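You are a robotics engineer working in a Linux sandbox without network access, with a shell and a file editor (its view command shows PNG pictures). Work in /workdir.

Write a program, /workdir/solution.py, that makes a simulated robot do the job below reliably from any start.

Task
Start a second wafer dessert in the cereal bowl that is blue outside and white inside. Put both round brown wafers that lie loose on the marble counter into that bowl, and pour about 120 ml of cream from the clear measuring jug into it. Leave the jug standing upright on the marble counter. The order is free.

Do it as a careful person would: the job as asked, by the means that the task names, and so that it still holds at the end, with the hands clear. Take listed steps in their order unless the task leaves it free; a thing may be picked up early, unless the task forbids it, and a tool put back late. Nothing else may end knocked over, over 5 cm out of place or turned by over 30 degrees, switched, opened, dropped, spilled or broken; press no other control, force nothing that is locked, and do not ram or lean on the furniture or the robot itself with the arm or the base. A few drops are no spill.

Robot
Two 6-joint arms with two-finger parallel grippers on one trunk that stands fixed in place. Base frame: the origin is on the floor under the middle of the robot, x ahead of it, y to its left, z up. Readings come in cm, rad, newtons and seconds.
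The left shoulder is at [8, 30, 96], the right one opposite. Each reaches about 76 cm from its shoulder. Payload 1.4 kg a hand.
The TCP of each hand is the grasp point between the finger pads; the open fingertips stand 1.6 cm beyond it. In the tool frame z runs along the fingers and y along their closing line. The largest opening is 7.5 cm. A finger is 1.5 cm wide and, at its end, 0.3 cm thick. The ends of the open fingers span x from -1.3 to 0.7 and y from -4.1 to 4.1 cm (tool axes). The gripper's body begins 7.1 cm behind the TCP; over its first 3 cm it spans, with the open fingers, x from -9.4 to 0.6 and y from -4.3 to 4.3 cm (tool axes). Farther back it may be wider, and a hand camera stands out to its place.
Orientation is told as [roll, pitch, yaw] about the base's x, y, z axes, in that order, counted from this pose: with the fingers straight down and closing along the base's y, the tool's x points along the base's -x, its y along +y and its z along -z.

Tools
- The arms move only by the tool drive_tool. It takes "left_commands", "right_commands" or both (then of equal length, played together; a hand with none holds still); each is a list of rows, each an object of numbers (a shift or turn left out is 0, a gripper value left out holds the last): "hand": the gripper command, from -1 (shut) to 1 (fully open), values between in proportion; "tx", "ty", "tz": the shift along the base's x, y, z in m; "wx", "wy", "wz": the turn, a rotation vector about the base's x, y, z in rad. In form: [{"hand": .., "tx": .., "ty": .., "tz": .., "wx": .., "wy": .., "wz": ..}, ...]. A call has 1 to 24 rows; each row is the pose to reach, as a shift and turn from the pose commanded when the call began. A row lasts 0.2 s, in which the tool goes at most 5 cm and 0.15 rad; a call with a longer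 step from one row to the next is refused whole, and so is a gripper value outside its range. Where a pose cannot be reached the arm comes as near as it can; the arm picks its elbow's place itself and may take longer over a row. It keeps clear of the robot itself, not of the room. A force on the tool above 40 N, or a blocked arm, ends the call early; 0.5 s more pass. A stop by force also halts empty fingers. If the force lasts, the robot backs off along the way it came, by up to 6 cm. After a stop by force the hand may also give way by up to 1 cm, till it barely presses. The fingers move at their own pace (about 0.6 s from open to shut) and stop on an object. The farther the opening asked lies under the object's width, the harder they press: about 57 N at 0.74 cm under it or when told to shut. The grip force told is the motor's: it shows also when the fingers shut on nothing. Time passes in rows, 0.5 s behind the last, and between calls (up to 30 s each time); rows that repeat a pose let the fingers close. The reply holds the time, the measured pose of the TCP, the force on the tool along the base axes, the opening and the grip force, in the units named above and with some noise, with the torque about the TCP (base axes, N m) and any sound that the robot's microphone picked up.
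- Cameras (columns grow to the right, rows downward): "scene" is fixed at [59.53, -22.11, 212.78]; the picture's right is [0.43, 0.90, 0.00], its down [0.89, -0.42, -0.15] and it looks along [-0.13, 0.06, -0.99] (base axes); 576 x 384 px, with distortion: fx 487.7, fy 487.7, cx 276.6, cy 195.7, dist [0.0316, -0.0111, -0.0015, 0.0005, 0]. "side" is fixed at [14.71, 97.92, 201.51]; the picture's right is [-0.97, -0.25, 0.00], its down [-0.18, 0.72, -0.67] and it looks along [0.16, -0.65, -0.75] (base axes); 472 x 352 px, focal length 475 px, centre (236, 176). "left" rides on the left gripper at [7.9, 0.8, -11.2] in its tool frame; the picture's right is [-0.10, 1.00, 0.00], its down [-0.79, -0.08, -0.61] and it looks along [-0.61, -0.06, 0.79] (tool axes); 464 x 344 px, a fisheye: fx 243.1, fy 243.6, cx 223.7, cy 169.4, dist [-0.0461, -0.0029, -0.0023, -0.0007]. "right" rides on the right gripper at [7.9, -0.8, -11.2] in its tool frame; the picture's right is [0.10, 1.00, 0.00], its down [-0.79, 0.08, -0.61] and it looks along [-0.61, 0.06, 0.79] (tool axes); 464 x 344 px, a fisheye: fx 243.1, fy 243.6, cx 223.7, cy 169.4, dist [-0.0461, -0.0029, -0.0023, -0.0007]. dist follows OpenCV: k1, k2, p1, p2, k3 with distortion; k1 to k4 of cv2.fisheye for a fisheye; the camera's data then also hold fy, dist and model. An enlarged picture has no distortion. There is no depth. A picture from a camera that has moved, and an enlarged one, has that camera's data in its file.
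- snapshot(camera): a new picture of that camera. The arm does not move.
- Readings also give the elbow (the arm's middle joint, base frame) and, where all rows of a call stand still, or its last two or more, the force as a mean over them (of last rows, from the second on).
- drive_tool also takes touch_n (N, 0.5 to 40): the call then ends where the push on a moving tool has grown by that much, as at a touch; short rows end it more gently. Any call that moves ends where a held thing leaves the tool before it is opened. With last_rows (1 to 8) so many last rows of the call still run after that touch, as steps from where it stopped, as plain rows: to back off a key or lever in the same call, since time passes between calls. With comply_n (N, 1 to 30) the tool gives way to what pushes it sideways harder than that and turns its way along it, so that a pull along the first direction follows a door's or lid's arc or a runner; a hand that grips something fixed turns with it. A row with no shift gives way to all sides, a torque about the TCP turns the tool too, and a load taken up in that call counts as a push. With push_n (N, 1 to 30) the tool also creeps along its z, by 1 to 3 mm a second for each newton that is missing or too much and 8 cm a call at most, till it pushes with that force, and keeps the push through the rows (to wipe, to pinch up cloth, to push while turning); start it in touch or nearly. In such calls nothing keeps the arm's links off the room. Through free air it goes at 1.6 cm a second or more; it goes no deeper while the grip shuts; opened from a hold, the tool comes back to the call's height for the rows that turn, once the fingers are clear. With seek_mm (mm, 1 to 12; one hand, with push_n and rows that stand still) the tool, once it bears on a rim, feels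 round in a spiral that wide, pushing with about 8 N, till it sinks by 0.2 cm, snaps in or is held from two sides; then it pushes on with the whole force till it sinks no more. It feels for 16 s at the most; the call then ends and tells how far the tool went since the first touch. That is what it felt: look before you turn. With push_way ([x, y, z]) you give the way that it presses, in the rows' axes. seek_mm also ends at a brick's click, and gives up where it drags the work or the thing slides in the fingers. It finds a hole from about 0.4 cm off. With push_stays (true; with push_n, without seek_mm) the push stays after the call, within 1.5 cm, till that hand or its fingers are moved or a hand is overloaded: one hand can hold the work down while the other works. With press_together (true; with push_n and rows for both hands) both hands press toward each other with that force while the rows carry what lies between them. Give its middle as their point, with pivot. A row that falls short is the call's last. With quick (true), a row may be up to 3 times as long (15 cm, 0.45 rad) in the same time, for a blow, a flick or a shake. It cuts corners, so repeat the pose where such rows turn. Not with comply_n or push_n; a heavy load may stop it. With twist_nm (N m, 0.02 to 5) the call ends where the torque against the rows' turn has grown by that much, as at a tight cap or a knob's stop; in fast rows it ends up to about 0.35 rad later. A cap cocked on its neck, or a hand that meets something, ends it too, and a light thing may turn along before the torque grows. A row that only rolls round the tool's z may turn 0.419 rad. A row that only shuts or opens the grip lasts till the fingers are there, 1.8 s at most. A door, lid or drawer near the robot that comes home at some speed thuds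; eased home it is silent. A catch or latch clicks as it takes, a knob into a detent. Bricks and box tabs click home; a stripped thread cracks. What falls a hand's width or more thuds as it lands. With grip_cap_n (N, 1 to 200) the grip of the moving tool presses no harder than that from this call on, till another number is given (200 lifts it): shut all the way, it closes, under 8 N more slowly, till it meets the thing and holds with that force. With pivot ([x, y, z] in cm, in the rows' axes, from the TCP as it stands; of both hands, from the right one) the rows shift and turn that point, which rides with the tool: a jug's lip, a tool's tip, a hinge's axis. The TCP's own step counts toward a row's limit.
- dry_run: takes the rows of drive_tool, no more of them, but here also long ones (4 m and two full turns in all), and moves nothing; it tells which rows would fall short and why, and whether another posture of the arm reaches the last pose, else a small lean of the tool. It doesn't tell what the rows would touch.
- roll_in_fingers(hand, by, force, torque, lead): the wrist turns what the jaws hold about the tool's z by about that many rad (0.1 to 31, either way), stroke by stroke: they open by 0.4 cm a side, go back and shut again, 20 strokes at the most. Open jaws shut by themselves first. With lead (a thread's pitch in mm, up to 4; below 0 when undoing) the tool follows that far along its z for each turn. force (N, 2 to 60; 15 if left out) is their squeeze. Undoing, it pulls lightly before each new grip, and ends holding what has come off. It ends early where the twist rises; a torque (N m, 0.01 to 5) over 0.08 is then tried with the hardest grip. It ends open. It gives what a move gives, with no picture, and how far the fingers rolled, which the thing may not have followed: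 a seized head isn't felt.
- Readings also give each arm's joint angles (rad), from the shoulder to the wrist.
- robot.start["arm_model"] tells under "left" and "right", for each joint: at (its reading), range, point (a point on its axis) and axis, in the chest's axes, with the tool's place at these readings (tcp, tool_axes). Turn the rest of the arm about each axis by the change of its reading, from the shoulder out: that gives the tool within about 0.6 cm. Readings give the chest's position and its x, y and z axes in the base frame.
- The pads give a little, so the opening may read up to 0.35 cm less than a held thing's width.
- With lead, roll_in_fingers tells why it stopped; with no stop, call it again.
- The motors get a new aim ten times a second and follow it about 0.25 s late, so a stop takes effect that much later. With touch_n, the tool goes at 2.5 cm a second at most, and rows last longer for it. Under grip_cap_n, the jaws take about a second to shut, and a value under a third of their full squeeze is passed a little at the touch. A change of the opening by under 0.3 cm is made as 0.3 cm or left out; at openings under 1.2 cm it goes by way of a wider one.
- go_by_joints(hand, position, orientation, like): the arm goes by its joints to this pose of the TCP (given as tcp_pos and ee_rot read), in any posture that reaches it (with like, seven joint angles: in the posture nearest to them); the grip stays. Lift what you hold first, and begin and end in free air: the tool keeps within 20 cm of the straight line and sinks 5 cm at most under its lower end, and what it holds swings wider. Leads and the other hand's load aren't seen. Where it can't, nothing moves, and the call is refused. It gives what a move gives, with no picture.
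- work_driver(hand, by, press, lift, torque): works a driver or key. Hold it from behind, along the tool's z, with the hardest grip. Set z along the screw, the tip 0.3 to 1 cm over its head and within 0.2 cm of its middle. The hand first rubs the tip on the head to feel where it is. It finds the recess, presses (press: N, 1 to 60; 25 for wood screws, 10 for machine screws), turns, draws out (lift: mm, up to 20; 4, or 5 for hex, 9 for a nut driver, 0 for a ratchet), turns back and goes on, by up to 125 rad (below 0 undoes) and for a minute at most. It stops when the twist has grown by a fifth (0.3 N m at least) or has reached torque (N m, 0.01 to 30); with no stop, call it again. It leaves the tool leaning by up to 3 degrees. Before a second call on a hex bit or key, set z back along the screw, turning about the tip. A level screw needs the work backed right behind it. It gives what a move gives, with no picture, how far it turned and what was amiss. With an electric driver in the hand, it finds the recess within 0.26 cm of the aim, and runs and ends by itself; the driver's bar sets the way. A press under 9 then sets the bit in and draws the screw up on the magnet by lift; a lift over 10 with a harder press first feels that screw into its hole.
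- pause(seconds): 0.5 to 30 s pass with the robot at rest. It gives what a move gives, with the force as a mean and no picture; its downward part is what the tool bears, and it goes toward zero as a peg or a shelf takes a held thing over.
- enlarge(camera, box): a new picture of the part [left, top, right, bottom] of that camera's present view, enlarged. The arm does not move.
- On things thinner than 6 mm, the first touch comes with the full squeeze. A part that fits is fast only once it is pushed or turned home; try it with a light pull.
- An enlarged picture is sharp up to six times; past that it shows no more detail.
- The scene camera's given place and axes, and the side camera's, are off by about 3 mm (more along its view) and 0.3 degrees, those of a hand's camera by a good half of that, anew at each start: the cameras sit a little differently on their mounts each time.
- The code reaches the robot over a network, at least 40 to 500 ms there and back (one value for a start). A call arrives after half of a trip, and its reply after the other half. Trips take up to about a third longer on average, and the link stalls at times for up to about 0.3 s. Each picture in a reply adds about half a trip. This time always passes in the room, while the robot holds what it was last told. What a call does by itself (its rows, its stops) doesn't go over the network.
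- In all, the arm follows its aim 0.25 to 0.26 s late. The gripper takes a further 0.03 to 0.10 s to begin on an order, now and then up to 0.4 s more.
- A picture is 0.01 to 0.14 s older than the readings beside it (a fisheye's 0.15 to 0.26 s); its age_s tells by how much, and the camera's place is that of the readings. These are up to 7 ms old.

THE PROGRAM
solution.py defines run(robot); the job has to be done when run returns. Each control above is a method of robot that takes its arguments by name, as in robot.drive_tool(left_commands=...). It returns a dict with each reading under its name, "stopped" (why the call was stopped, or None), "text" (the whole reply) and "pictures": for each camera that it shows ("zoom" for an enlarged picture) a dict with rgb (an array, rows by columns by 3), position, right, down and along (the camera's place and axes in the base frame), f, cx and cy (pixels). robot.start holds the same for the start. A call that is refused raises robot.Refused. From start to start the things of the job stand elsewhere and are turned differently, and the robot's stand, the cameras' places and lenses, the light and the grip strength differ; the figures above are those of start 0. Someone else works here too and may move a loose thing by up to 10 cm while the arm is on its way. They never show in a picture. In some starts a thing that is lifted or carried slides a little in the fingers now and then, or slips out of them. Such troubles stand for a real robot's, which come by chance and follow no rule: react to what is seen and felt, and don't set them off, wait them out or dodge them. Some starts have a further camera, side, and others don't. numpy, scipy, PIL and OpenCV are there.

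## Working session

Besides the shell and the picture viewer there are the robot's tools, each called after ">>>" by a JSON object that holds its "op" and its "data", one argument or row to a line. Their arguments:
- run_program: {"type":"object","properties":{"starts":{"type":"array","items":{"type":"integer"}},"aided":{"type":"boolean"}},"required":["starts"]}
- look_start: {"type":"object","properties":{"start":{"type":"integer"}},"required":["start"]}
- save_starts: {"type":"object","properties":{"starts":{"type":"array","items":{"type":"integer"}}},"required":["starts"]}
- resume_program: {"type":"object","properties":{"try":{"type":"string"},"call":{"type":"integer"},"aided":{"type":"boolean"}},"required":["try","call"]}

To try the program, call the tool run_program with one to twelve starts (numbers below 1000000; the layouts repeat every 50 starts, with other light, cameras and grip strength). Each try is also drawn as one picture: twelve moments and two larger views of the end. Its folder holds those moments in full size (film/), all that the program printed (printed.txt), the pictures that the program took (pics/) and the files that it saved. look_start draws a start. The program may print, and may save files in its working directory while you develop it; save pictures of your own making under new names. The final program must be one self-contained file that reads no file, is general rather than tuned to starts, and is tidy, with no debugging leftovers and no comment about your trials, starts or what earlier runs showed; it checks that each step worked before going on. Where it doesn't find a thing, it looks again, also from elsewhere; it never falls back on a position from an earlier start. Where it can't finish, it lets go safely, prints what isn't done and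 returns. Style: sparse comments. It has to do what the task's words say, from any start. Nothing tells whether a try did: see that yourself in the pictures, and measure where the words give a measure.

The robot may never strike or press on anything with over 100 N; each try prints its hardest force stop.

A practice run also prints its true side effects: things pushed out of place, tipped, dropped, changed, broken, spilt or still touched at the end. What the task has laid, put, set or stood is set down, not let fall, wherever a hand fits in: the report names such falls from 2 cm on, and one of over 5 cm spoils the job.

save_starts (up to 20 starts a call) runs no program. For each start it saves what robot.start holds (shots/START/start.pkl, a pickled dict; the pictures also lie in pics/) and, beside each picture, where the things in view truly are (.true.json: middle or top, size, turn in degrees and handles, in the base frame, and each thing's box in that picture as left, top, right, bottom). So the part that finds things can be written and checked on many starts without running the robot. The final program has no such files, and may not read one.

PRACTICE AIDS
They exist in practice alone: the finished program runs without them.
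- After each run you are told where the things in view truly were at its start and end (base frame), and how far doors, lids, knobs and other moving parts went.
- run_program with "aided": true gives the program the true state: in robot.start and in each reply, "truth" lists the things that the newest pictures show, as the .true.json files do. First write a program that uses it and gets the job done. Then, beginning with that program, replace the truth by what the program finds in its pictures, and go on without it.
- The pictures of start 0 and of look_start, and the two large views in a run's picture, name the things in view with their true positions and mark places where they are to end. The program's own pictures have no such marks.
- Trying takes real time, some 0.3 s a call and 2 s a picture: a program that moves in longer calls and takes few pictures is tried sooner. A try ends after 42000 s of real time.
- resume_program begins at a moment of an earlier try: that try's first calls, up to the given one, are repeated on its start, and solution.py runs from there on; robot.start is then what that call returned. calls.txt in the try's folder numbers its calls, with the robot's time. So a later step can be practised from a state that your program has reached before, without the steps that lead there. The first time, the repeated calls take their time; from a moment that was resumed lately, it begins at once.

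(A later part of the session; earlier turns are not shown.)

```bash
cd /workdir; cat src/a_geom.py src/c_arm.py
```

```text
"""Puts the two loose wafers into the cereal bowl and pours 120 ml of cream over them."""
import re

import cv2
import numpy as np
from scipy import ndimage
from scipy.spatial import cKDTree
from scipy.spatial.transform import Rotation

# Lengths are in cm, volumes in ml, angles in rad.
COUNTER = 90.0
UP = np.array([0.0, 0.0, 1.0])
rad = np.radians
norm = np.linalg.norm


class Trouble(Exception):
    pass


class Sagged(Trouble):
    """A loaded arm trailed its command too far, was stopped, and has sunk."""


def turn(v):
    return cv2.Rodrigues(np.asarray(v, float))[0]


def turn_of(R):
    return Rotation.from_matrix(R).as_rotvec()


def about_z(a):
    return turn([0, 0, a])


def heading(a):
    return np.array([np.cos(a), np.sin(a), 0.0])


def bearing(v):
    return np.arctan2(v[1], v[0])


def wrap(a):
    return (a + np.pi) % (2 * np.pi) - np.pi


def unit(v):
    return v / (norm(v, axis=-1, keepdims=True) + 1e-12)


def gap(a, b):
    return norm(np.asarray(a)[..., :2] - np.asarray(b)[..., :2], axis=-1)


def ring(r, z, a):
    return np.stack(np.broadcast_arrays(r * np.cos(a), r * np.sin(a), z), -1)


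class Pose:
    def __init__(self, p=(0, 0, 0), R=np.eye(3)):
        self.p, self.R = np.array(p, float), np.array(R, float)

    def __call__(self, points):
        return np.asarray(points, float) @ self.R.T + self.p

    def __mul__(self, other):
        return Pose(self(other.p), self.R @ other.R)

    def inverse(self):
        return Pose(-self.R.T @ self.p, self.R.T)

    def moved(self, shift=(0, 0, 0), rotation=(0, 0, 0)):
        return Pose(self.p + shift, turn(rotation) @ self.R)

    def plus(self, way):
        return self.moved(way[:3], way[3:])

    def way_to(self, other):
        """The shift and the turn that lead to other."""
        return np.r_[other.p - self.p, turn_of(other.R @ self.R.T)]

    def off(self, other):
        return norm(self.way_to(other).reshape(2, 3), axis=1)

    def toward(self, other, share):
        return self.plus(self.way_to(other) * share)

    @property
    def yaw(self):
        return bearing(self.R[:, 0])

    @property
    def lean(self):
        return np.arccos(np.clip(self.R[2, 2], -1, 1))


class View:
    """A picture with its camera."""

    def __init__(self, picture):
        self.rgb = np.asarray(picture["rgb"], np.float32)
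        self.size = np.array(self.rgb.shape[1::-1])
        self.eye = np.array(picture["position"], float)
        self.axes = np.array([picture["right"], picture["down"], picture["along"]], float)
        self.f = np.array([picture["f"], picture.get("fy", picture["f"])], float)
        self.centre = np.array([picture["cx"], picture["cy"]], float)
        self.dist = picture.get("dist")
        self.fisheye = picture.get("model") == "fisheye"
        self.layers = {}

    def _bend(self, xy):
        if self.dist is None:
            return xy
        k, r2 = self.dist, (xy ** 2).sum(-1, keepdims=True)
        if self.fisheye:
            r = np.sqrt(r2) + 1e-9
            t = np.arctan(r)
            return xy * t * (1 + k[0] * t ** 2 + k[1] * t ** 4 + k[2] * t ** 6 + k[3] * t ** 8) / r
        r2 = np.minimum(r2, 2.0)
        cross = 2 * xy[..., :1] * xy[..., 1:] * np.array([k[2], k[3]])
        return xy * (1 + k[0] * r2 + k[1] * r2 ** 2 + k[4] * r2 ** 3) + cross + (r2 + 2 * xy ** 2) * np.array([k[3], k[2]])

    def project(self, points):
        d = (np.asarray(points, float) - self.eye) @ self.axes.T
        return self._bend(d[..., :2] / np.maximum(d[..., 2:], 1e-3)) * self.f + self.centre

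    def rays(self, pixels):
        bent = (np.asarray(pixels, float) - self.centre) / self.f
        xy = bent.copy()
        for _ in range(0 if self.dist is None else 25):
            xy += (bent - self._bend(xy)) * (1 + (xy ** 2).sum(-1, keepdims=True) * self.fisheye) ** 0.7
        return unit(np.concatenate([xy, np.ones_like(xy[..., :1])], -1) @ self.axes)

    def on_level(self, pixels, z):
        d = self.rays(pixels)
        return self.eye + d * (z - self.eye[2]) / d[..., 2:]

    def shows(self, pixels, margin=2):
        return ((pixels >= margin) & (pixels < self.size - 1 - margin)).all(-1)

    def scale(self, point):
        """Pixels per cm about point."""
        across = np.cross(unit(point - self.eye), self.axes[:2])
        return norm(self.project(point + 0.1 * unit(across)) - self.project(point), axis=1).mean() / 0.1

    def layer(self, name, blur=0.8):
        if (name, blur) not in self.layers:
            r, g, b = np.log(cv2.GaussianBlur(self.rgb, (0, 0), 0.6) + 20).transpose(2, 0, 1)
            image = {"blue": b - r, "red": r - g - np.maximum(g - b, 0), "light": (r + g + b) / 3,
                     "colour": np.dstack([r, g, b])}[name]
            self.layers[name, blur] = cv2.GaussianBlur(image, (0, 0), blur)
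        return self.layers[name, blur]


def sample(image, pixels):
    grid = pixels.reshape(-1, pixels.shape[-2], 2).astype(np.float32)
    values = cv2.remap(image, grid[..., 0], grid[..., 1], cv2.INTER_LINEAR, borderMode=cv2.BORDER_REPLICATE)
    return values.reshape(pixels.shape[:-1] + image.shape[2:])


class Edge:
    """Points of a thing's outline, with what the picture shows across it."""

    def __init__(self, points, along, outward, layer, kind, full, width=0.0):
        self.points, self.along, self.outward = points, along, outward
        self.layer, self.kind, self.full, self.width = layer, kind, full, width

    def in_view(self, view, pose):
        pixels = view.project(pose(self.points))
        t = unit(view.project(pose(self.points + 0.05 * self.along)) - pixels)
        normals = np.stack([t[:, 1], -t[:, 0]], -1)
        out = view.project(pose(self.points + 0.05 * self.outward)) - pixels
        return pixels, normals * np.sign((normals * out).sum(-1, keepdims=True) + 1e-12)

    def response(self, view, pixels, normals, step):
        """From 0 to about 1: how much each pixel looks like this edge."""
        image = view.layer(self.layer, round(3 * step) / 5)
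        inner, outer = sample(image, pixels - step * normals), sample(image, pixels + step * normals)
        if self.kind == "change":
            value = norm(outer - inner, axis=-1)
        elif self.kind in ("rise", "fall"):
            value = (outer - inner) * (1 if self.kind == "rise" else -1)
        else:
            inner, outer = sample(image, pixels - 2 * step * normals), sample(image, pixels + 2 * step * normals)
            middle = sample(image, pixels)
            ridge, valley = middle - np.maximum(inner, outer), np.minimum(inner, outer) - middle
            value = {"ridge": ridge, "valley": valley, "line": np.maximum(ridge, valley)}[self.kind]
        value = np.maximum(value, 0) * view.shows(pixels)
        return value / (value + self.full)


def likely_poses(view, outline, pose, span, swings):
    """Poses shifted across the line of sight, or swung about the eye, whose outlines lie well on the picture."""
    edges, score = outline(pose.inverse()(view.eye)), 0
    middle = pose(np.vstack([edge.points for edge in edges]).mean(0))
    scale = view.scale(middle)
    step = max(1.0, span * scale / 20)
    axis = np.arange(-span * scale, span * scale + 0.1, step)
    shifts = np.stack(np.meshgrid(axis, axis), -1)
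    for edge in edges:
        pixels, normals = edge.in_view(view, pose)
        response = edge.response(view, pixels + shifts[:, :, None], normals, max(step, edge.width * scale))
        score = score + response.sum(-1) / max(len(pixels), 1)
    top = score == ndimage.maximum_filter(score, 5)
    rays, sight = view.rays(view.project(middle) + shifts[top][np.argsort(-score[top])[:3]]), middle - view.eye
    return [Pose(view.eye + ray * norm(sight), turn(swing * np.cross(unit(sight), ray))) * pose.moved(-middle)
            for ray in rays for swing in swings]


def fit(view, outline, prior, spread, search):
    """Finds a thing's outline near prior. Gives the pose and each edge's share of matched points."""
    deeper = 0.45 * min(search, spread[2]) * unit(prior.p - view.eye)
    ways, swings = ((-1, 0, 1), (0, 1)) if norm(deeper) > 0.5 else ((0,), (0,))
    starts = [prior] + [pose for way in ways for pose in likely_poses(view, outline, prior.moved(way * deeper), search, swings)]
    return max((refine(view, outline, prior, spread, start) for start in starts), key=lambda found: sum(found[1]))


def refine(view, outline, prior, spread, pose, spans=(0.6, 0.45, 0.45, 0.3, 0.2, 0.15)):
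    spread = np.asarray(spread, float)
    scale = view.scale(pose(np.vstack([edge.points for edge in outline(pose.inverse()(view.eye))]).mean(0)))
    for span in spans:
        reach = max(3.0, span * scale)
        offsets = np.linspace(-reach, reach, 41)
        found = []
        for edge in outline(pose.inverse()(view.eye)):
            pixels, normals = edge.in_view(view, pose)
            step = max(1.0, reach / 10, edge.width * scale)
            score = edge.response(view, pixels[:, None] + offsets[:, None] * normals[:, None], normals[:, None], step)
            score = ndimage.gaussian_filter1d(score, 1.0, axis=1) * (1 - 0.3 * (offsets / reach) ** 2)
            at = offsets[score.argmax(1)]
            found.append((edge.points, pixels + at[:, None] * normals, normals, score.max(1)))
        points, targets, normals, strength = (np.concatenate(part) for part in zip(*found))

        def misses(p):
            return ((view.project(p(points)) - targets) * normals).sum(-1)

        noise = max(0.8, reach / 4)
        for _ in range(4):
            miss = misses(pose)
            slope = np.stack([(misses(pose.plus(d)) - miss) / 1e-3 for d in np.eye(6) * 1e-3], -1)
            weight = strength ** 2 / (1 + (miss / noise) ** 2) ** 2 / noise ** 2
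            pose = pose.plus(np.linalg.solve(slope.T * weight @ slope + np.diag(spread ** -2.0),
                                             -slope.T @ (weight * miss) - prior.way_to(pose) / spread ** 2))
    good = (np.abs(misses(pose)) < max(1.5, 0.1 * scale)) & (strength > 0.3)
    return pose, [part.mean() if len(part) else 0.0 for part in np.split(good, np.cumsum([len(f[0]) for f in found])[:-1])]


def circle(r, z, angles, *look):
    return Edge(ring(r, z, angles), ring(1, 0, angles + np.pi / 2), ring(1, 0, angles), *look)


def flanks(radii, heights, eye, *look):
    """The silhouette of a round body seen from eye."""
    slope = np.gradient(radii, heights)
    facing = (radii + slope * (eye[2] - heights)) / norm(eye[:2])
    seen = np.abs(facing) < 1
    a = bearing(eye) + np.r_[np.arccos(facing[seen]), -np.arccos(facing[seen])]
    r, z, s = (np.tile(v[seen], 2) for v in (radii, heights, slope))
    points, outward = ring(r, z, a), unit(ring(1, -s, a))
    return Edge(points, unit(np.cross(outward, points - eye)), outward, *look)


DOWN = np.diag([-1.0, 1.0, -1.0])
HAND_CAMERA = (7.9, 0, -11.2)
ELBOW_STRAIGHT = 0.45
JOINT_MARGIN = 0.07
SHOULDER_PLAY = 0.038
LOADED = 2.5
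ROW_KEYS = ("tx", "ty", "tz", "wx", "wy", "wz")


def aim(azimuth, pitch):
    """Fingers that lean by pitch from straight down toward azimuth, and close level."""
    return about_z(azimuth) @ turn([0, -pitch, 0]) @ DOWN


def backed(pose, distance):
    return pose.moved(-distance * pose.R[:, 2])


def line(a, b, step=2.0, swing=0.08):
    n = max(1, int(np.ceil((a.off(b) / (step, swing)).max())))
    return [a.toward(b, (i + 1) / n) for i in range(n)]


def hand_balls(opening):
    """The hand as balls (x, y, z, radius) in the tool's frame."""
    finger = [(-0.4, 0.15, 1.0, 0.1), (-0.8, 0.4, -1.5, 0.7), (-0.8, 0.8, -4, 1.2), (-3.5, 0.8, -4.5, 1.3),
              (-0.9, 1.0, -6.3, 1.5), (-4.4, 1.0, -6.5, 1.5), (-8, 1.0, -6.8, 1.5)]
    balls = [(x, side * (opening / 2 + y), z, r) for x, y, z, r in finger for side in (-1, 1)]
    balls += [(x, y, -8.9, 2.0) for x in (-1.2, -4.4, -7.6) for y in (-2.5, 0, 2.5)]
    balls += [(-4.4, 0, -13, 3.5), (-9.5, 0, -12, 2.5), (-4.4, 0, -18, 4.5), (-4.4, 0, -24, 5.5),
              (1, 0, -13, 1.0), (4.5, 0, -12, 1.0), (*HAND_CAMERA, 1.8)]
    return np.array(balls)


def hand_at(poses, opening):
    balls = hand_balls(opening)
    return np.array([pose(balls[:, :3]) for pose in poses]), balls[:, 3]


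def clearance(poses, opening, things):
    """For each pose, the room between the hand and the points of things or the counter."""
    points, radii = hand_at(poses, opening)
    room = points[..., 2] - COUNTER + 2.0 * (radii < 1.25) * (hand_balls(opening)[:, 2] > -5)
    if len(things):
        room = np.minimum(room, cKDTree(things).query(points, distance_upper_bound=12)[0])
    return (room - radii).min(1)


class Chain:
    """An arm's kinematics, for many poses at once."""

    def __init__(self, model, chest):
        self.live = norm(model["axis"], axis=1) > 0.5
        self.rest, self.limits, points, axes = (np.array(model[k], float)[self.live] for k in ("at", "range", "point", "axis"))
        self.points, self.axes = points + chest, unit(axes)
        self.limits[2, 0] = ELBOW_STRAIGHT
        self.limits += [JOINT_MARGIN, -JOINT_MARGIN]
        self.tool = Pose(np.array(model["tcp"]) + chest, Rotation.from_matrix(np.transpose(model["tool_axes"])).as_matrix())

    def forward(self, joints):
        R, t = np.tile(np.eye(3), (len(joints), 1, 1)), np.zeros((len(joints), 3))
        places, axes = [], []
        for axis, point, angle in zip(self.axes, self.points, (joints - self.rest).T):
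            places.append(R @ point + t)
            axes.append(R @ axis)
            R = R @ Rotation.from_rotvec(angle[:, None] * axis).as_matrix()
            t = places[-1] - R @ point
        return R @ self.tool.p + t, R @ self.tool.R, np.stack(places, 1), np.stack(axes, 1)

    def poses(self, joints):
        return [Pose(p, R) for p, R in zip(*self.forward(joints)[:2])]

    def solve(self, poses):
        """The joints for each pose, and their slack to the limits (below 0 where it is out of reach)."""
        goal_p, goal_R = np.array([pose.p for pose in poses]), np.array([pose.R for pose in poses])
        joints = np.tile(self.rest, (len(poses), 1))
        for _ in range(22):
            p, R, places, axes = self.forward(joints)
            miss = np.c_[(goal_p - p) / 20, turn_of(goal_R @ R.transpose(0, 2, 1))]
            slope = np.concatenate([np.cross(axes, p[:, None] - places) / 20, axes], -1)
            pull = (slope @ miss[..., None])[..., 0]
            slope *= ~((joints <= self.limits[:, 0]) & (pull < 0) | (joints >= self.limits[:, 1]) & (pull > 0))[..., None]
            damping = (1e-3 + 0.5 * norm(miss, axis=1))[:, None, None] * np.eye(6)
            step = np.linalg.solve(slope @ slope.transpose(0, 2, 1) + damping, slope @ miss[..., None])[..., 0]
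            step *= np.minimum(1, 0.4 / (np.abs(step).max(1, keepdims=True) + 1e-9))
            joints = np.clip(joints + step, *self.limits.T)
        slack = np.minimum(joints - self.limits[:, 0], self.limits[:, 1] - joints).min(1)
        return joints, slack - 5 * norm(miss, axis=1)

    def sweep(self, a, b):
        """Poses along an even motion of the joints, short enough for rows."""
        trial = self.poses(np.linspace(a, b, 11))
        longest = np.max([x.off(y) for x, y in zip(trial, trial[1:])], 0)
        return self.poses(np.linspace(a, b, 2 + int(10 * (longest / (3.0, 0.11)).max())))[1:]


class Arm:
    def __init__(self, rig, side):
        self.rig, self.side, self.sign = rig, side, 1 if side == "left" else -1
        start = rig.robot.start
        self.chain = Chain(start["arm_model"][side], np.array(start["chest position"]))
        self.aimed, self.lost_lead, self.pinch_trim = self.pose, None, 0.0

    def read(self, name):
        return np.array(self.rig.state[f"{self.side}_{name}"], float)

    @property
    def pose(self):
        return Pose(self.read("tcp_pos"), Rotation.from_euler("xyz", self.read("ee_rot")).as_matrix() @ DOWN)

    @property
    def joints(self):
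        return self.read("joint angles")[self.chain.live]

    @property
    def width(self):
        return float(self.read("width"))

    @property
    def lead(self):
        """How far the command lies ahead of the soft arm."""
        return self.pose.way_to(self.aimed) if self.lost_lead is None else self.lost_lead

    def command(self, poses, opening=None, **options):
        """Drives through these commanded poses. Tells whether the arm could reach them all."""
        for i in range(0, len(poses), 24):
            lead, batch = self.lead, poses[i:i + 24]
            rows = [dict(zip(ROW_KEYS, (self.aimed.way_to(pose) / [100, 100, 100, 1, 1, 1]).tolist())) for pose in batch]
            for row in rows if opening is not None else []:
                row["hand"] = float(np.clip(opening / 3.75 - 1, -1, 1))
            reply = self.rig.call("drive_tool", **{self.side + "_commands": rows}, **options)
            self.lost_lead = None
            if reply["stopped"] and "blocked;" in reply["stopped"] and lead[2] > LOADED:
                self.aimed, self.lost_lead = batch[-1].plus(-lead), lead
                raise Sagged("the arm has sunk under its load")
            if reply["stopped"]:
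                self.aimed = self.pose.plus(0.4 * lead)
                raise Trouble(f"the move {reply['stopped'].split(';')[0]}")
            short = re.search(r"\(row (\d+):.*? short by ([\d.]+) cm and ([\d.]+) rad", reply["text"])
            if short:
                row, *lack = map(float, short.groups())
                last, wanted = ([self.aimed] + batch)[int(row) - 1:int(row) + 1]
                self.aimed = wanted.toward(last, min(1, max(np.array(lack) / np.add(last.off(wanted), [0.01, 0.02]))))
                return False
            self.aimed = batch[-1]
        return True

    def shifted(self, change):
        """The way that the tool goes with this change of the joints."""
        here, there = self.chain.poses(np.array([self.joints, self.joints + change]))
        return here.way_to(there)

    def follow(self, poses, start=None, **options):
        """Drives along poses that begin at start, with the command's present lead."""
        lead = start.way_to(self.aimed) if start else self.lead
        poses = [pose.plus(lead) for pose in poses]
        poses = line(self.aimed, poses[0], 3.5, 0.12) + poses[1:]
        if lead[2] > LOADED:
            # A loaded shoulder sticks: it needs a push to rise, which is taken off again at the end.
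            shoulder = self.chain.solve([self.aimed] + poses)[0][:, 1]
            push = self.shifted([0, min(0, shoulder[-1] - shoulder.min() - SHOULDER_PLAY), 0, 0, 0, 0])
            shares = [0.5] + [1] * len(poses) + [1, 0.7, 0.35, 0]
            if push[2] > 0.3:
                poses = [pose.plus(push * share) for pose, share in zip([self.aimed] + poses + poses[-1:] * 4, shares)]
        return self.command(poses, **options)

    def creep(self, way):
        """A small move of the loaded arm in which the shoulder doesn't rise."""
        change = np.diff(self.chain.solve([self.pose, self.pose.plus(way)])[0], axis=0)[0]
        way = way + self.shifted(min(change[1], 0) * np.array([0, -1, 1, 0, 0, 0]))
        self.command(line(self.aimed, self.aimed.plus(way), 0.3, 0.012))

    def glide(self, *goals, step=2.0, swing=0.08):
        return self.follow([pose for a, b in zip((self.pose,) + goals, goals) for pose in line(a, b, step, swing)])

    def settle(self, goal, near, tries=3, step=1.0):
        for _ in range(tries):
            if np.all(self.pose.off(goal) < (near, 0.03)):
                break
            self.glide(goal, step=step, swing=0.05)
        if self.pose.off(goal)[0] > near + 1.5:
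            raise Trouble(f"the {self.side} hand doesn't get to its place")

    def grip(self, opening, **options):
        self.command([self.aimed] * 3, opening, **options)

    def route(self, goal, things, opening):
        here, routes = self.pose, []
        ends = clearance([here, goal], opening, things)
        detours = [[backed(end, rise / 2).moved(UP * rise * 0.7) for end, rise in ((here, up), (goal, down)) if rise]
                   for up, down in ((0, 0), (6, 0), (0, 6), (6, 6), (12, 12), (20, 20))]
        detours += [[stop.moved((max(here.p[2], goal.p[2]) + rise - stop.p[2]) * UP) for stop in (here.toward(goal, share), goal)]
                    for share in (0.1, 0.3, 0.55) for rise in (0.7, 2.0)]
        for stops in detours:
            joints = [self.joints, *self.chain.solve(stops + [goal])[0]]
            poses = [pose for a, b in zip(joints, joints[1:]) for pose in self.chain.sweep(a, b)]
            from_ends = np.array([[norm(pose.p - end.p) for end in (here, goal)] for pose in poses])
            needed = np.minimum(3.0, (ends - 0.5 + 0.2 * from_ends).min(1))
            length = sum(norm(b.p - a.p) + abs(b.p[2] - a.p[2]) for a, b in zip([here] + poses, poses))
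            routes.append((min(0, (clearance(poses, opening, things) - needed).min()), -length, poses))
        lack, _, poses = max(routes, key=lambda route: route[:2])
        if lack < -1.5:
            raise Trouble(f"the {self.side} hand has no free way")
        return poses

    def travel(self, goal, things, opening=None):
        """Goes by the joints to goal, over the things."""
        for _ in range(4):
            poses = self.route(goal, things, max(self.width, opening or 0))
            self.follow(poses, self.chain.poses(self.joints[None])[0], opening=opening)
            if np.all(self.pose.off(poses[-1]) < (3.5, 0.2)):
                return
        raise Trouble(f"the {self.side} hand doesn't get to its place")


class Rig:
    """The robot with its latest readings, its arms and its cameras."""

    def __init__(self, robot):
        self.robot, self.state = robot, dict(robot.start)
        self.arms = {side: Arm(self, side) for side in ("left", "right")}
        self.seen = {name: View(picture) for name, picture in robot.start["pictures"].items()}
        self.mounts = {side: arm.pose.inverse() * Pose(self.seen[side].eye, self.seen[side].axes.T)
                       for side, arm in self.arms.items()}

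    def call(self, name, **arguments):
        try:
            reply = getattr(self.robot, name)(**arguments)
        except self.robot.Refused as refusal:
            raise Trouble(f"{name} was refused: {refusal}")
        self.state.update(reply)
        return reply

    def look(self, camera):
        return View(self.call("snapshot", camera=camera)["pictures"][camera])

    def close_look(self, camera, points, margin):
        """An enlarged picture of these points and of what lies within margin of them."""
        lens = self.seen[camera]
        if camera in self.arms:
            place = self.arms[camera].pose * self.mounts[camera]
            lens.eye, lens.axes = place.p, place.R.T
        d = (np.atleast_2d(points) - lens.eye) @ lens.axes.T
        depth = np.maximum(d[:, 2:], 1.0)
        window = np.clip([((d[:, :2] - margin) / depth).min(0), ((d[:, :2] + margin) / depth).max(0)], -2, 2)
        widest = np.abs(window).max(0)
        widest *= min(1, 1.95 / norm(widest))
        (x0, y0), (x1, y1) = np.clip(window, -widest, widest)
        corners = lens.project(lens.eye + np.array([[[x, y, 1] for x in (x0, x1)] for y in (y0, y1)]) @ lens.axes)
        low = np.maximum([corners[:, 0, 0].max(), corners[0, :, 1].max()], 0)
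        high = np.minimum([corners[:, 1, 0].min(), corners[1, :, 1].min()], lens.size)
        if (high - low).min() < 16:
            return self.look(camera)
        return View(self.call("enlarge", camera=camera, box=[int(round(v)) for v in (*low, *high)])["pictures"]["zoom"])
```

```bash
cd /workdir; cat src/d_scene.py src/e_wafer.py src/h_job.py
```

```text
def apart(points, others):
    return cKDTree(others).query(points)[0].min()


class Scene:
    """Where the things stand, and the hands' ways among them."""

    def __init__(self, rig):
        self.rig, self.arms = rig, list(rig.arms.values())
        self.bowl = self.jug = None
        self.wafers, self.brown, self.cream = [], np.zeros((0, 3)), np.nan
        self.front, self.setbacks, self.chance = np.inf, 0, np.random.default_rng(0)

    def things(self):
        bodies = ((self.bowl, BOWL_BODY), (self.jug, JUG_BODY))
        return np.vstack([np.zeros((0, 3))] + [pose(body) for pose, body in bodies if pose])

    def merits(self, arm, paths, opening, things=None, least_room=0.3, care=0):
        """How well each path suits the arm, by its slack in the joints and its room. Setbacks give others a chance."""
        poses = [pose for path in paths for pose in path]
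        slack = arm.chain.solve(poses)[1].reshape(len(paths), -1).min(1)
        room = clearance(poses, opening, self.things() if things is None else things).reshape(len(paths), -1).min(1)
        merits = 6 * np.minimum(slack, 0.28) + 1.5 * np.minimum(room, 2.0) - 5 * (room < 0.3)
        merits -= care * (2.5 * np.maximum(0.27 - slack, 0) + np.maximum(1.4 - room, 0))
        merits += 0.4 * np.clip(self.setbacks - 1, 0, 3) * self.chance.random(len(paths))
        return np.where((slack > 0.0) & (room > least_room), merits, -np.inf)

    def park(self, arm):
        goal = Pose([26, 42 * arm.sign, 110], aim(0.3 * arm.sign, rad(30)))
        if arm.pose.off(goal)[0] > 5:
            arm.travel(goal, self.things())

    def cameras(self):
        """The scene camera, then others, each brought to where it overlooks the counter."""
        yield from (name for name in ("scene", "side") if name in self.rig.seen)
        for arm in self.arms:
            arm.travel(Pose([36, 18 * arm.sign, 112], aim(0, rad(32))), self.things(), 7.5)
            yield arm.side
            self.park(arm)

    def locate(self, camera, view, candidates, measure):
        for place in candidates(view):
            close = self.rig.close_look(camera, place + 8 * UP, 11)
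            pose, share = measure(close, place)
            note("locate", camera, measure.__name__, pose.p, np.degrees(pose.yaw), share)
            if share > (0.72 if from_hand(close) else 0.5):
                return pose, close
        return None, None

    def find_bowl(self, camera="scene", view=None):
        bowl, close = self.locate(camera, view or self.rig.look(camera), bowl_candidates, fit_bowl)
        if bowl:
            self.bowl = bowl
            self.brown, (level, sure, _) = brown_in_bowl(close, self.bowl), bowl_level(close, self.bowl)
            self.cream = calm_cream(level) if sure > 0.2 and camera == "scene" else np.nan
            note("calm", level, sure)
        return bool(bowl)

    @property
    def wafers_in_bowl(self):
        return len(self.brown) * 0.2 ** 2 / (np.pi * WAFER[1][0] ** 2)

    def survey(self, wafers_due):
        """Finds the bowl, the jug and, if any are due, loose wafers."""
        for arm in self.arms:
            self.park(arm)
        has_bowl, jug, self.wafers = False, None, []
        for camera in self.cameras():
            view = self.rig.look(camera)
            has_bowl = has_bowl or self.find_bowl(camera, view)
            jug = jug or self.locate(camera, view, jug_candidates, fit_jug)[0]
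            self.jug = jug or self.jug
            self.wafers = self.wafers or wafer_candidates(view)
            if has_bowl and jug:
                self.wafers = [place for place in self.wafers if gap(place, self.bowl.p) > 6.5]
                if self.wafers or not wafers_due or self.wafers_in_bowl > 1.6:
                    break
        for arm in self.arms:
            self.park(arm)
        note("survey", self.wafers, self.wafers_in_bowl)
        if not (has_bowl and jug):
            raise Trouble("the upright jug isn't found" if has_bowl else "the bowl isn't found")
        self.front = min(self.front, jug.p[0], *(place[0] for place in self.wafers))

    def sight(self, arm, outline, expected, spread, search):
        """A thing's pose among the arm's own readings, each edge's share that shows, and the hand camera's view."""
        eye = (arm.pose * self.rig.mounts[arm.side]).p
        points = np.vstack([edge.points for edge in outline(expected.inverse()(eye))])
        view = self.rig.close_look(arm.side, expected(points), search + 0.5)
        pose, shares = fit(view, outline, expected, spread, search)
        note("sight", outline.__name__, pose.p, pose.p - expected.p, np.degrees(turn_of(pose.R @ expected.R.T)), np.array(shares))
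        return pose, shares, view


FINGERTIP = np.array([0.6, 0, 1.6])
WAFER_OPENING = 4.8
RELEASE_OPENING = 3.8
WAFER_GRIP = 5


def pinch(point, azimuth, pitch):
    """The hand with the low corners of its fingertips at the two sides of a wafer on point."""
    R, beyond = aim(azimuth, pitch), np.interp(pitch, rad([36, 51]), [0.02, 0.45])
    return Pose(point - R @ FINGERTIP + beyond * heading(azimuth), R)


def above(hand, height):
    back = backed(hand, 0.7 * height)
    return back.moved((height + hand.p[2] - back.p[2]) * UP)


def over_rim(hand):
    back = backed(hand, 4.0)
    return back.moved((BOWL_RIM + 3.8 - back.p[2]) * UP)


def plan_pick(scene, arm, place, best_pitch=rad(33)):
    """The merit, azimuth and pitch of the arm's best pinch at place."""
    options = [(azimuth, pitch) for azimuth in rad(np.arange(-90, 91, 10)) for pitch in rad(np.r_[25:46:5, 48, 51])]
    paths = [[above(pinch(place, *option), height) for height in (0, 3, 6)] for option in options]
    merits = scene.merits(arm, paths, WAFER_OPENING, least_room=-0.5) - [4 * abs(pitch - best_pitch) for _, pitch in options]
    return merits.max(), *options[merits.argmax()]


def plan_release(scene, arm, held_pitch):
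    """The merit and the pose, in the bowl's frame, of the best way to lay the wafer on a free spot."""
    hands, costs = [], []
    for azimuth in rad(np.arange(-90, 91, 15)):
        for ahead, aside in ((-3.0, 0), (-1.6, 0), (0, 0), (1.2, 0), (1.0, -1.5), (1.0, 1.5), (2.4, 0)):
            spot = about_z(azimuth) @ [ahead, aside, BOWL_INSIDE[0][0]]
            taken = np.sum(gap(scene.brown, spot) < 1.4) > 10
            for pitch in rad(np.arange(20, 71, 5)):
                for drop in (0.4, 0.9, 1.4, 2.0, 3.0, 3.8):
                    drop = max(drop, 1.4 * taken, 1.4 * abs(np.sin(pitch - held_pitch)) + 0.2) + 0.7 * (ahead < -2)
                    hands.append(pinch(spot + min(drop, 3.8) * UP, azimuth, pitch))
                    costs.append(1.5 * drop + 2 * (drop > 1.5) + 2 * (drop > 2.5) + 1.5 * taken + 0.5 * (ahead == 0))
    paths = [[scene.bowl * hand, scene.bowl * over_rim(hand)] for hand in hands]
    merits = scene.merits(arm, paths, RELEASE_OPENING, care=12) - costs
    return merits.max(), hands[merits.argmax()] if merits.max() > -np.inf else None


def plan_relay(scene, arm, held_pitch, own_merit):
    """Where the arm can set the wafer down for the other one, if that reaches into the bowl much better."""
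    other, plans = next(each for each in scene.arms if each is not arm), [(-np.inf, None)]
    if own_merit < 0 and plan_release(scene, other, rad(35))[0] > own_merit + 8:
        for place in (np.array([scene.front + x, y, COUNTER]) for x in (1, 5) for y in range(-12, 13, 4)):
            if gap(scene.things(), place).min() > 4 and all(gap(wafer, place) > 6 for wafer in scene.wafers):
                merit, azimuth, pitch = plan_pick(scene, arm, place, held_pitch)
                plans.append((merit + plan_pick(scene, other, place)[0], pinch(place, azimuth, pitch)))
    return max(plans, key=lambda plan: plan[0])[1]


class WaferMove:
    """Lays one wafer into the bowl, or within reach of the hand that can do so."""

    def __init__(self, scene, place):
        self.scene, self.wafer, plans = scene, Pose(place), []
        for arm in scene.arms:
            merit, azimuth, pitch = plan_pick(scene, arm, place)
            if merit > -np.inf:
                release = plan_release(scene, arm, pitch)
                plans.append((merit + max(release[0], -30), arm, azimuth, pitch, release))
        note("plan", [(p[0], p[1].side, *np.degrees(p[2:4])) for p in plans])
        if not plans:
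            raise Trouble("no hand reaches the wafer")
        _, self.arm, self.azimuth, self.pitch, (merit, self.release) = max(plans, key=lambda plan: plan[0])
        self.hand = pinch(self.arm.pinch_trim * heading(self.azimuth), self.azimuth, self.pitch)
        self.relay = plan_relay(scene, self.arm, self.pitch, merit)
        if not (self.release or self.relay):
            raise Trouble("no hand can take the wafer to the bowl")

    def held(self):
        return 1.9 < self.arm.width < 3.3

    def sight(self, spread, search):
        self.wafer, shares, _ = self.scene.sight(self.arm, wafer_outline, self.wafer, spread, search)
        if np.mean(shares) < 0.4:
            raise Trouble("the wafer isn't where it was seen")

    def touch_down(self):
        """Sets the fingertips on the counter again and again, till they stand at the wafer's middle."""
        arm = self.arm
        arm.settle((self.wafer * self.hand).moved(0.8 * UP - 0.15 * heading(self.azimuth)), 0.2)
        hover = arm.aimed
        for tolerance in (0.12, 0.14, 0.17, 0.2, 0.3):
            stops = [arm.aimed] + [hover.moved(height * UP) for height in (1.0, -2.6, -1.9)]
            if not arm.command([pose for a, b in zip(stops, stops[1:]) for pose in line(a, b, 0.6)]):
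                break
            self.sight([2, 2, 2, 0.02, 0.02, 1e-3], 0.8)
            ahead, aside, up = ((self.wafer * self.hand).p - arm.pose.p) @ about_z(self.azimuth)
            # A wafer that seems to lie over the fingertips has been judged too near.
            ahead += 0.5 * up
            note("miss", ahead, aside, up, arm.lead)
            if abs(ahead) < tolerance and abs(aside) < 0.55:
                return
            hover = hover.moved(about_z(self.azimuth) @ [ahead, aside, 0])
        raise Trouble("the fingertips don't get to the wafer's middle")

    def pick(self):
        arm, hand = self.arm, self.hand
        arm.travel(self.wafer * above(hand, 6), self.scene.things(), WAFER_OPENING)
        for height, near, search in ((6, 0.8, 3.0), (2, 0.25, 1.0)):
            arm.settle(self.wafer * above(hand, height), near)
            self.sight(FROM_HAND, search)
        before = self.wafer
        self.touch_down()
        arm.grip(0, grip_cap_n=WAFER_GRIP)
        note("shut", arm.width, arm.read("finger_force"))
        if not self.held() or arm.width < 2.4 - 0.1 * self.scene.setbacks:
            self.trim_pinch(before)
            raise Trouble("the wafer isn't pinched at its middle")
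        arm.glide(arm.pose.moved(2.5 * UP), (self.wafer * above(hand, 3)).moved(2 * UP), step=0.8)
        if not self.held():
            raise Trouble("the wafer has slipped out")

    def trim_pinch(self, before):
        """A wafer that escapes ahead was pinched short of its middle, and the other way round."""
        arm, self.wafer = self.arm, before
        arm.grip(WAFER_OPENING)
        arm.glide(arm.pose.moved(3 * UP), before * above(self.hand, 2), step=1.0)
        arm.settle(before * above(self.hand, 2), 0.25)
        self.sight(FROM_HAND, 2.5)
        arm.pinch_trim += np.clip(0.2 * (self.wafer.p - before.p) @ heading(self.azimuth), -0.2, 0.2)
        note("trim", (self.wafer.p - before.p) @ about_z(self.azimuth), arm.pinch_trim)

    def reach_bowl(self):
        """Brings the wafer over the bowl. Gives the bowl as the hand sees it, or None."""
        bowl = self.scene.bowl
        self.arm.travel(bowl * over_rim(self.release), self.scene.things())
        for search in (3.5, 1.0):
            bowl, shares, _ = self.scene.sight(self.arm, bowl_from_aside, bowl, FROM_HAND, search)
            if np.mean(shares) < 0.55 or gap(bowl.p, self.scene.bowl.p) > 4:
                return None
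            if search > 1:
                self.arm.settle(bowl * over_rim(self.release), 0.4)
        return bowl

    def lay(self):
        arm = self.arm
        for _ in range(3):
            bowl = self.reach_bowl()
            if bowl:
                break
            arm.travel(self.wafer * above(self.hand, 10), self.scene.things())
            self.scene.find_bowl()
            self.release = plan_release(self.scene, arm, self.pitch)[1]
            if not self.release:
                break
        if not bowl:
            raise Trouble("the bowl isn't where the hand can reach into it")
        goal = bowl * self.release
        try:
            arm.settle(goal.moved(1.8 * UP), 0.3)
            arm.settle(goal, 0.3, tries=2, step=0.5)
            note("low", arm.pose.p - goal.p, arm.width, self.release(FINGERTIP), np.degrees(np.arccos(-goal.R[2, 2])))
            if not self.held():
                raise Trouble("the wafer has slipped out")
            arm.grip(RELEASE_OPENING)
        finally:
            # The shoulder sticks as it turns back, so each stage of the way out is checked.
            for stop in (arm.pose.moved(2.5 * UP), bowl * over_rim(self.release)):
                arm.settle(stop, 0.8, tries=4, step=1.2)
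                note("out", arm.pose.p - stop.p)

    def set_down(self, hand):
        if self.held():
            self.arm.travel(above(hand, 3), self.scene.things())
            self.arm.settle(hand, 0.4, step=0.5)
        self.arm.grip(WAFER_OPENING)
        self.arm.glide(above(self.arm.pose, 5))

    def run(self):
        """Tells whether the wafer has got into the bowl."""
        try:
            self.pick()
            if self.relay:
                self.set_down(self.relay)
            else:
                self.lay()
        except Trouble:
            self.set_down(self.wafer * self.hand)
            raise
        return not self.relay


class Job:
    def __init__(self, robot):
        self.scene = Scene(Rig(robot))
        self.portion = Portion(self.scene)
        self.laid, self.jug_stands = 0, False

    def raise_hands(self):
        for arm in self.scene.arms:
            clear = arm.pose.moved([-3, 0, 0])
            arm.glide(clear, clear.moved(max(0, COUNTER + 10 - clear.p[2]) * UP), step=3.0)
        return True

    def survey(self, wafers_due):
        self.jug_stands = False
        self.scene.survey(wafers_due)
        self.jug_stands = True
        note("state", self.laid, self.portion.poured, [self.portion.metered, self.portion.lost, self.scene.cream])

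    def lay_wafers(self):
        scene = self.scene
        self.survey(wafers_due=self.laid < 2)
        if not scene.wafers or self.laid >= 2 and scene.wafers_in_bowl > 1.6:
            self.laid = max(self.laid, round(scene.wafers_in_bowl))
            return True
        self.laid += WaferMove(scene, scene.wafers[scene.setbacks % len(scene.wafers)]).run()
        return False

    def pour_cream(self):
        scene = self.scene
        self.survey(wafers_due=False)
        if not self.portion.due:
            return True
        arm, hand, azimuth, stand = plan_pour(scene)
        self.jug_stands = False
        if max(stand.off(scene.jug)) > 0.01:
            swivel(scene, stand)
        else:
            Pour(scene, self.portion, arm, hand, azimuth).run()
        return False

    def see_through(self, part, most):
        """Repeats a part of the job till it finds nothing left to do, or keeps failing in the same way."""
        failures = []
        for _ in range(most):
            self.scene.setbacks = len(failures)
            try:
                if part():
                    return
                failures = []
            except Trouble as trouble:
                print(f"A step failed: {trouble}.")
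                failures.append(str(trouble))
                if failures.count(str(trouble)) == 5:
                    return

    def work(self):
        for part, most in ((self.raise_hands, 2), (self.lay_wafers, 14), (self.pour_cream, 14)):
            self.see_through(part, most)
        if self.laid < 2:
            print(f"Not done: only {self.laid} of the two wafers got into the bowl.")
        if abs(self.portion.poured - PORTION) > 20:
            print(f"Not done: the bowl holds about {self.portion.poured:.0f} ml of cream.")
        if not self.jug_stands:
            print("Not confirmed: that the jug stands upright on the counter.")


def run(robot):
    Job(robot).work()
```

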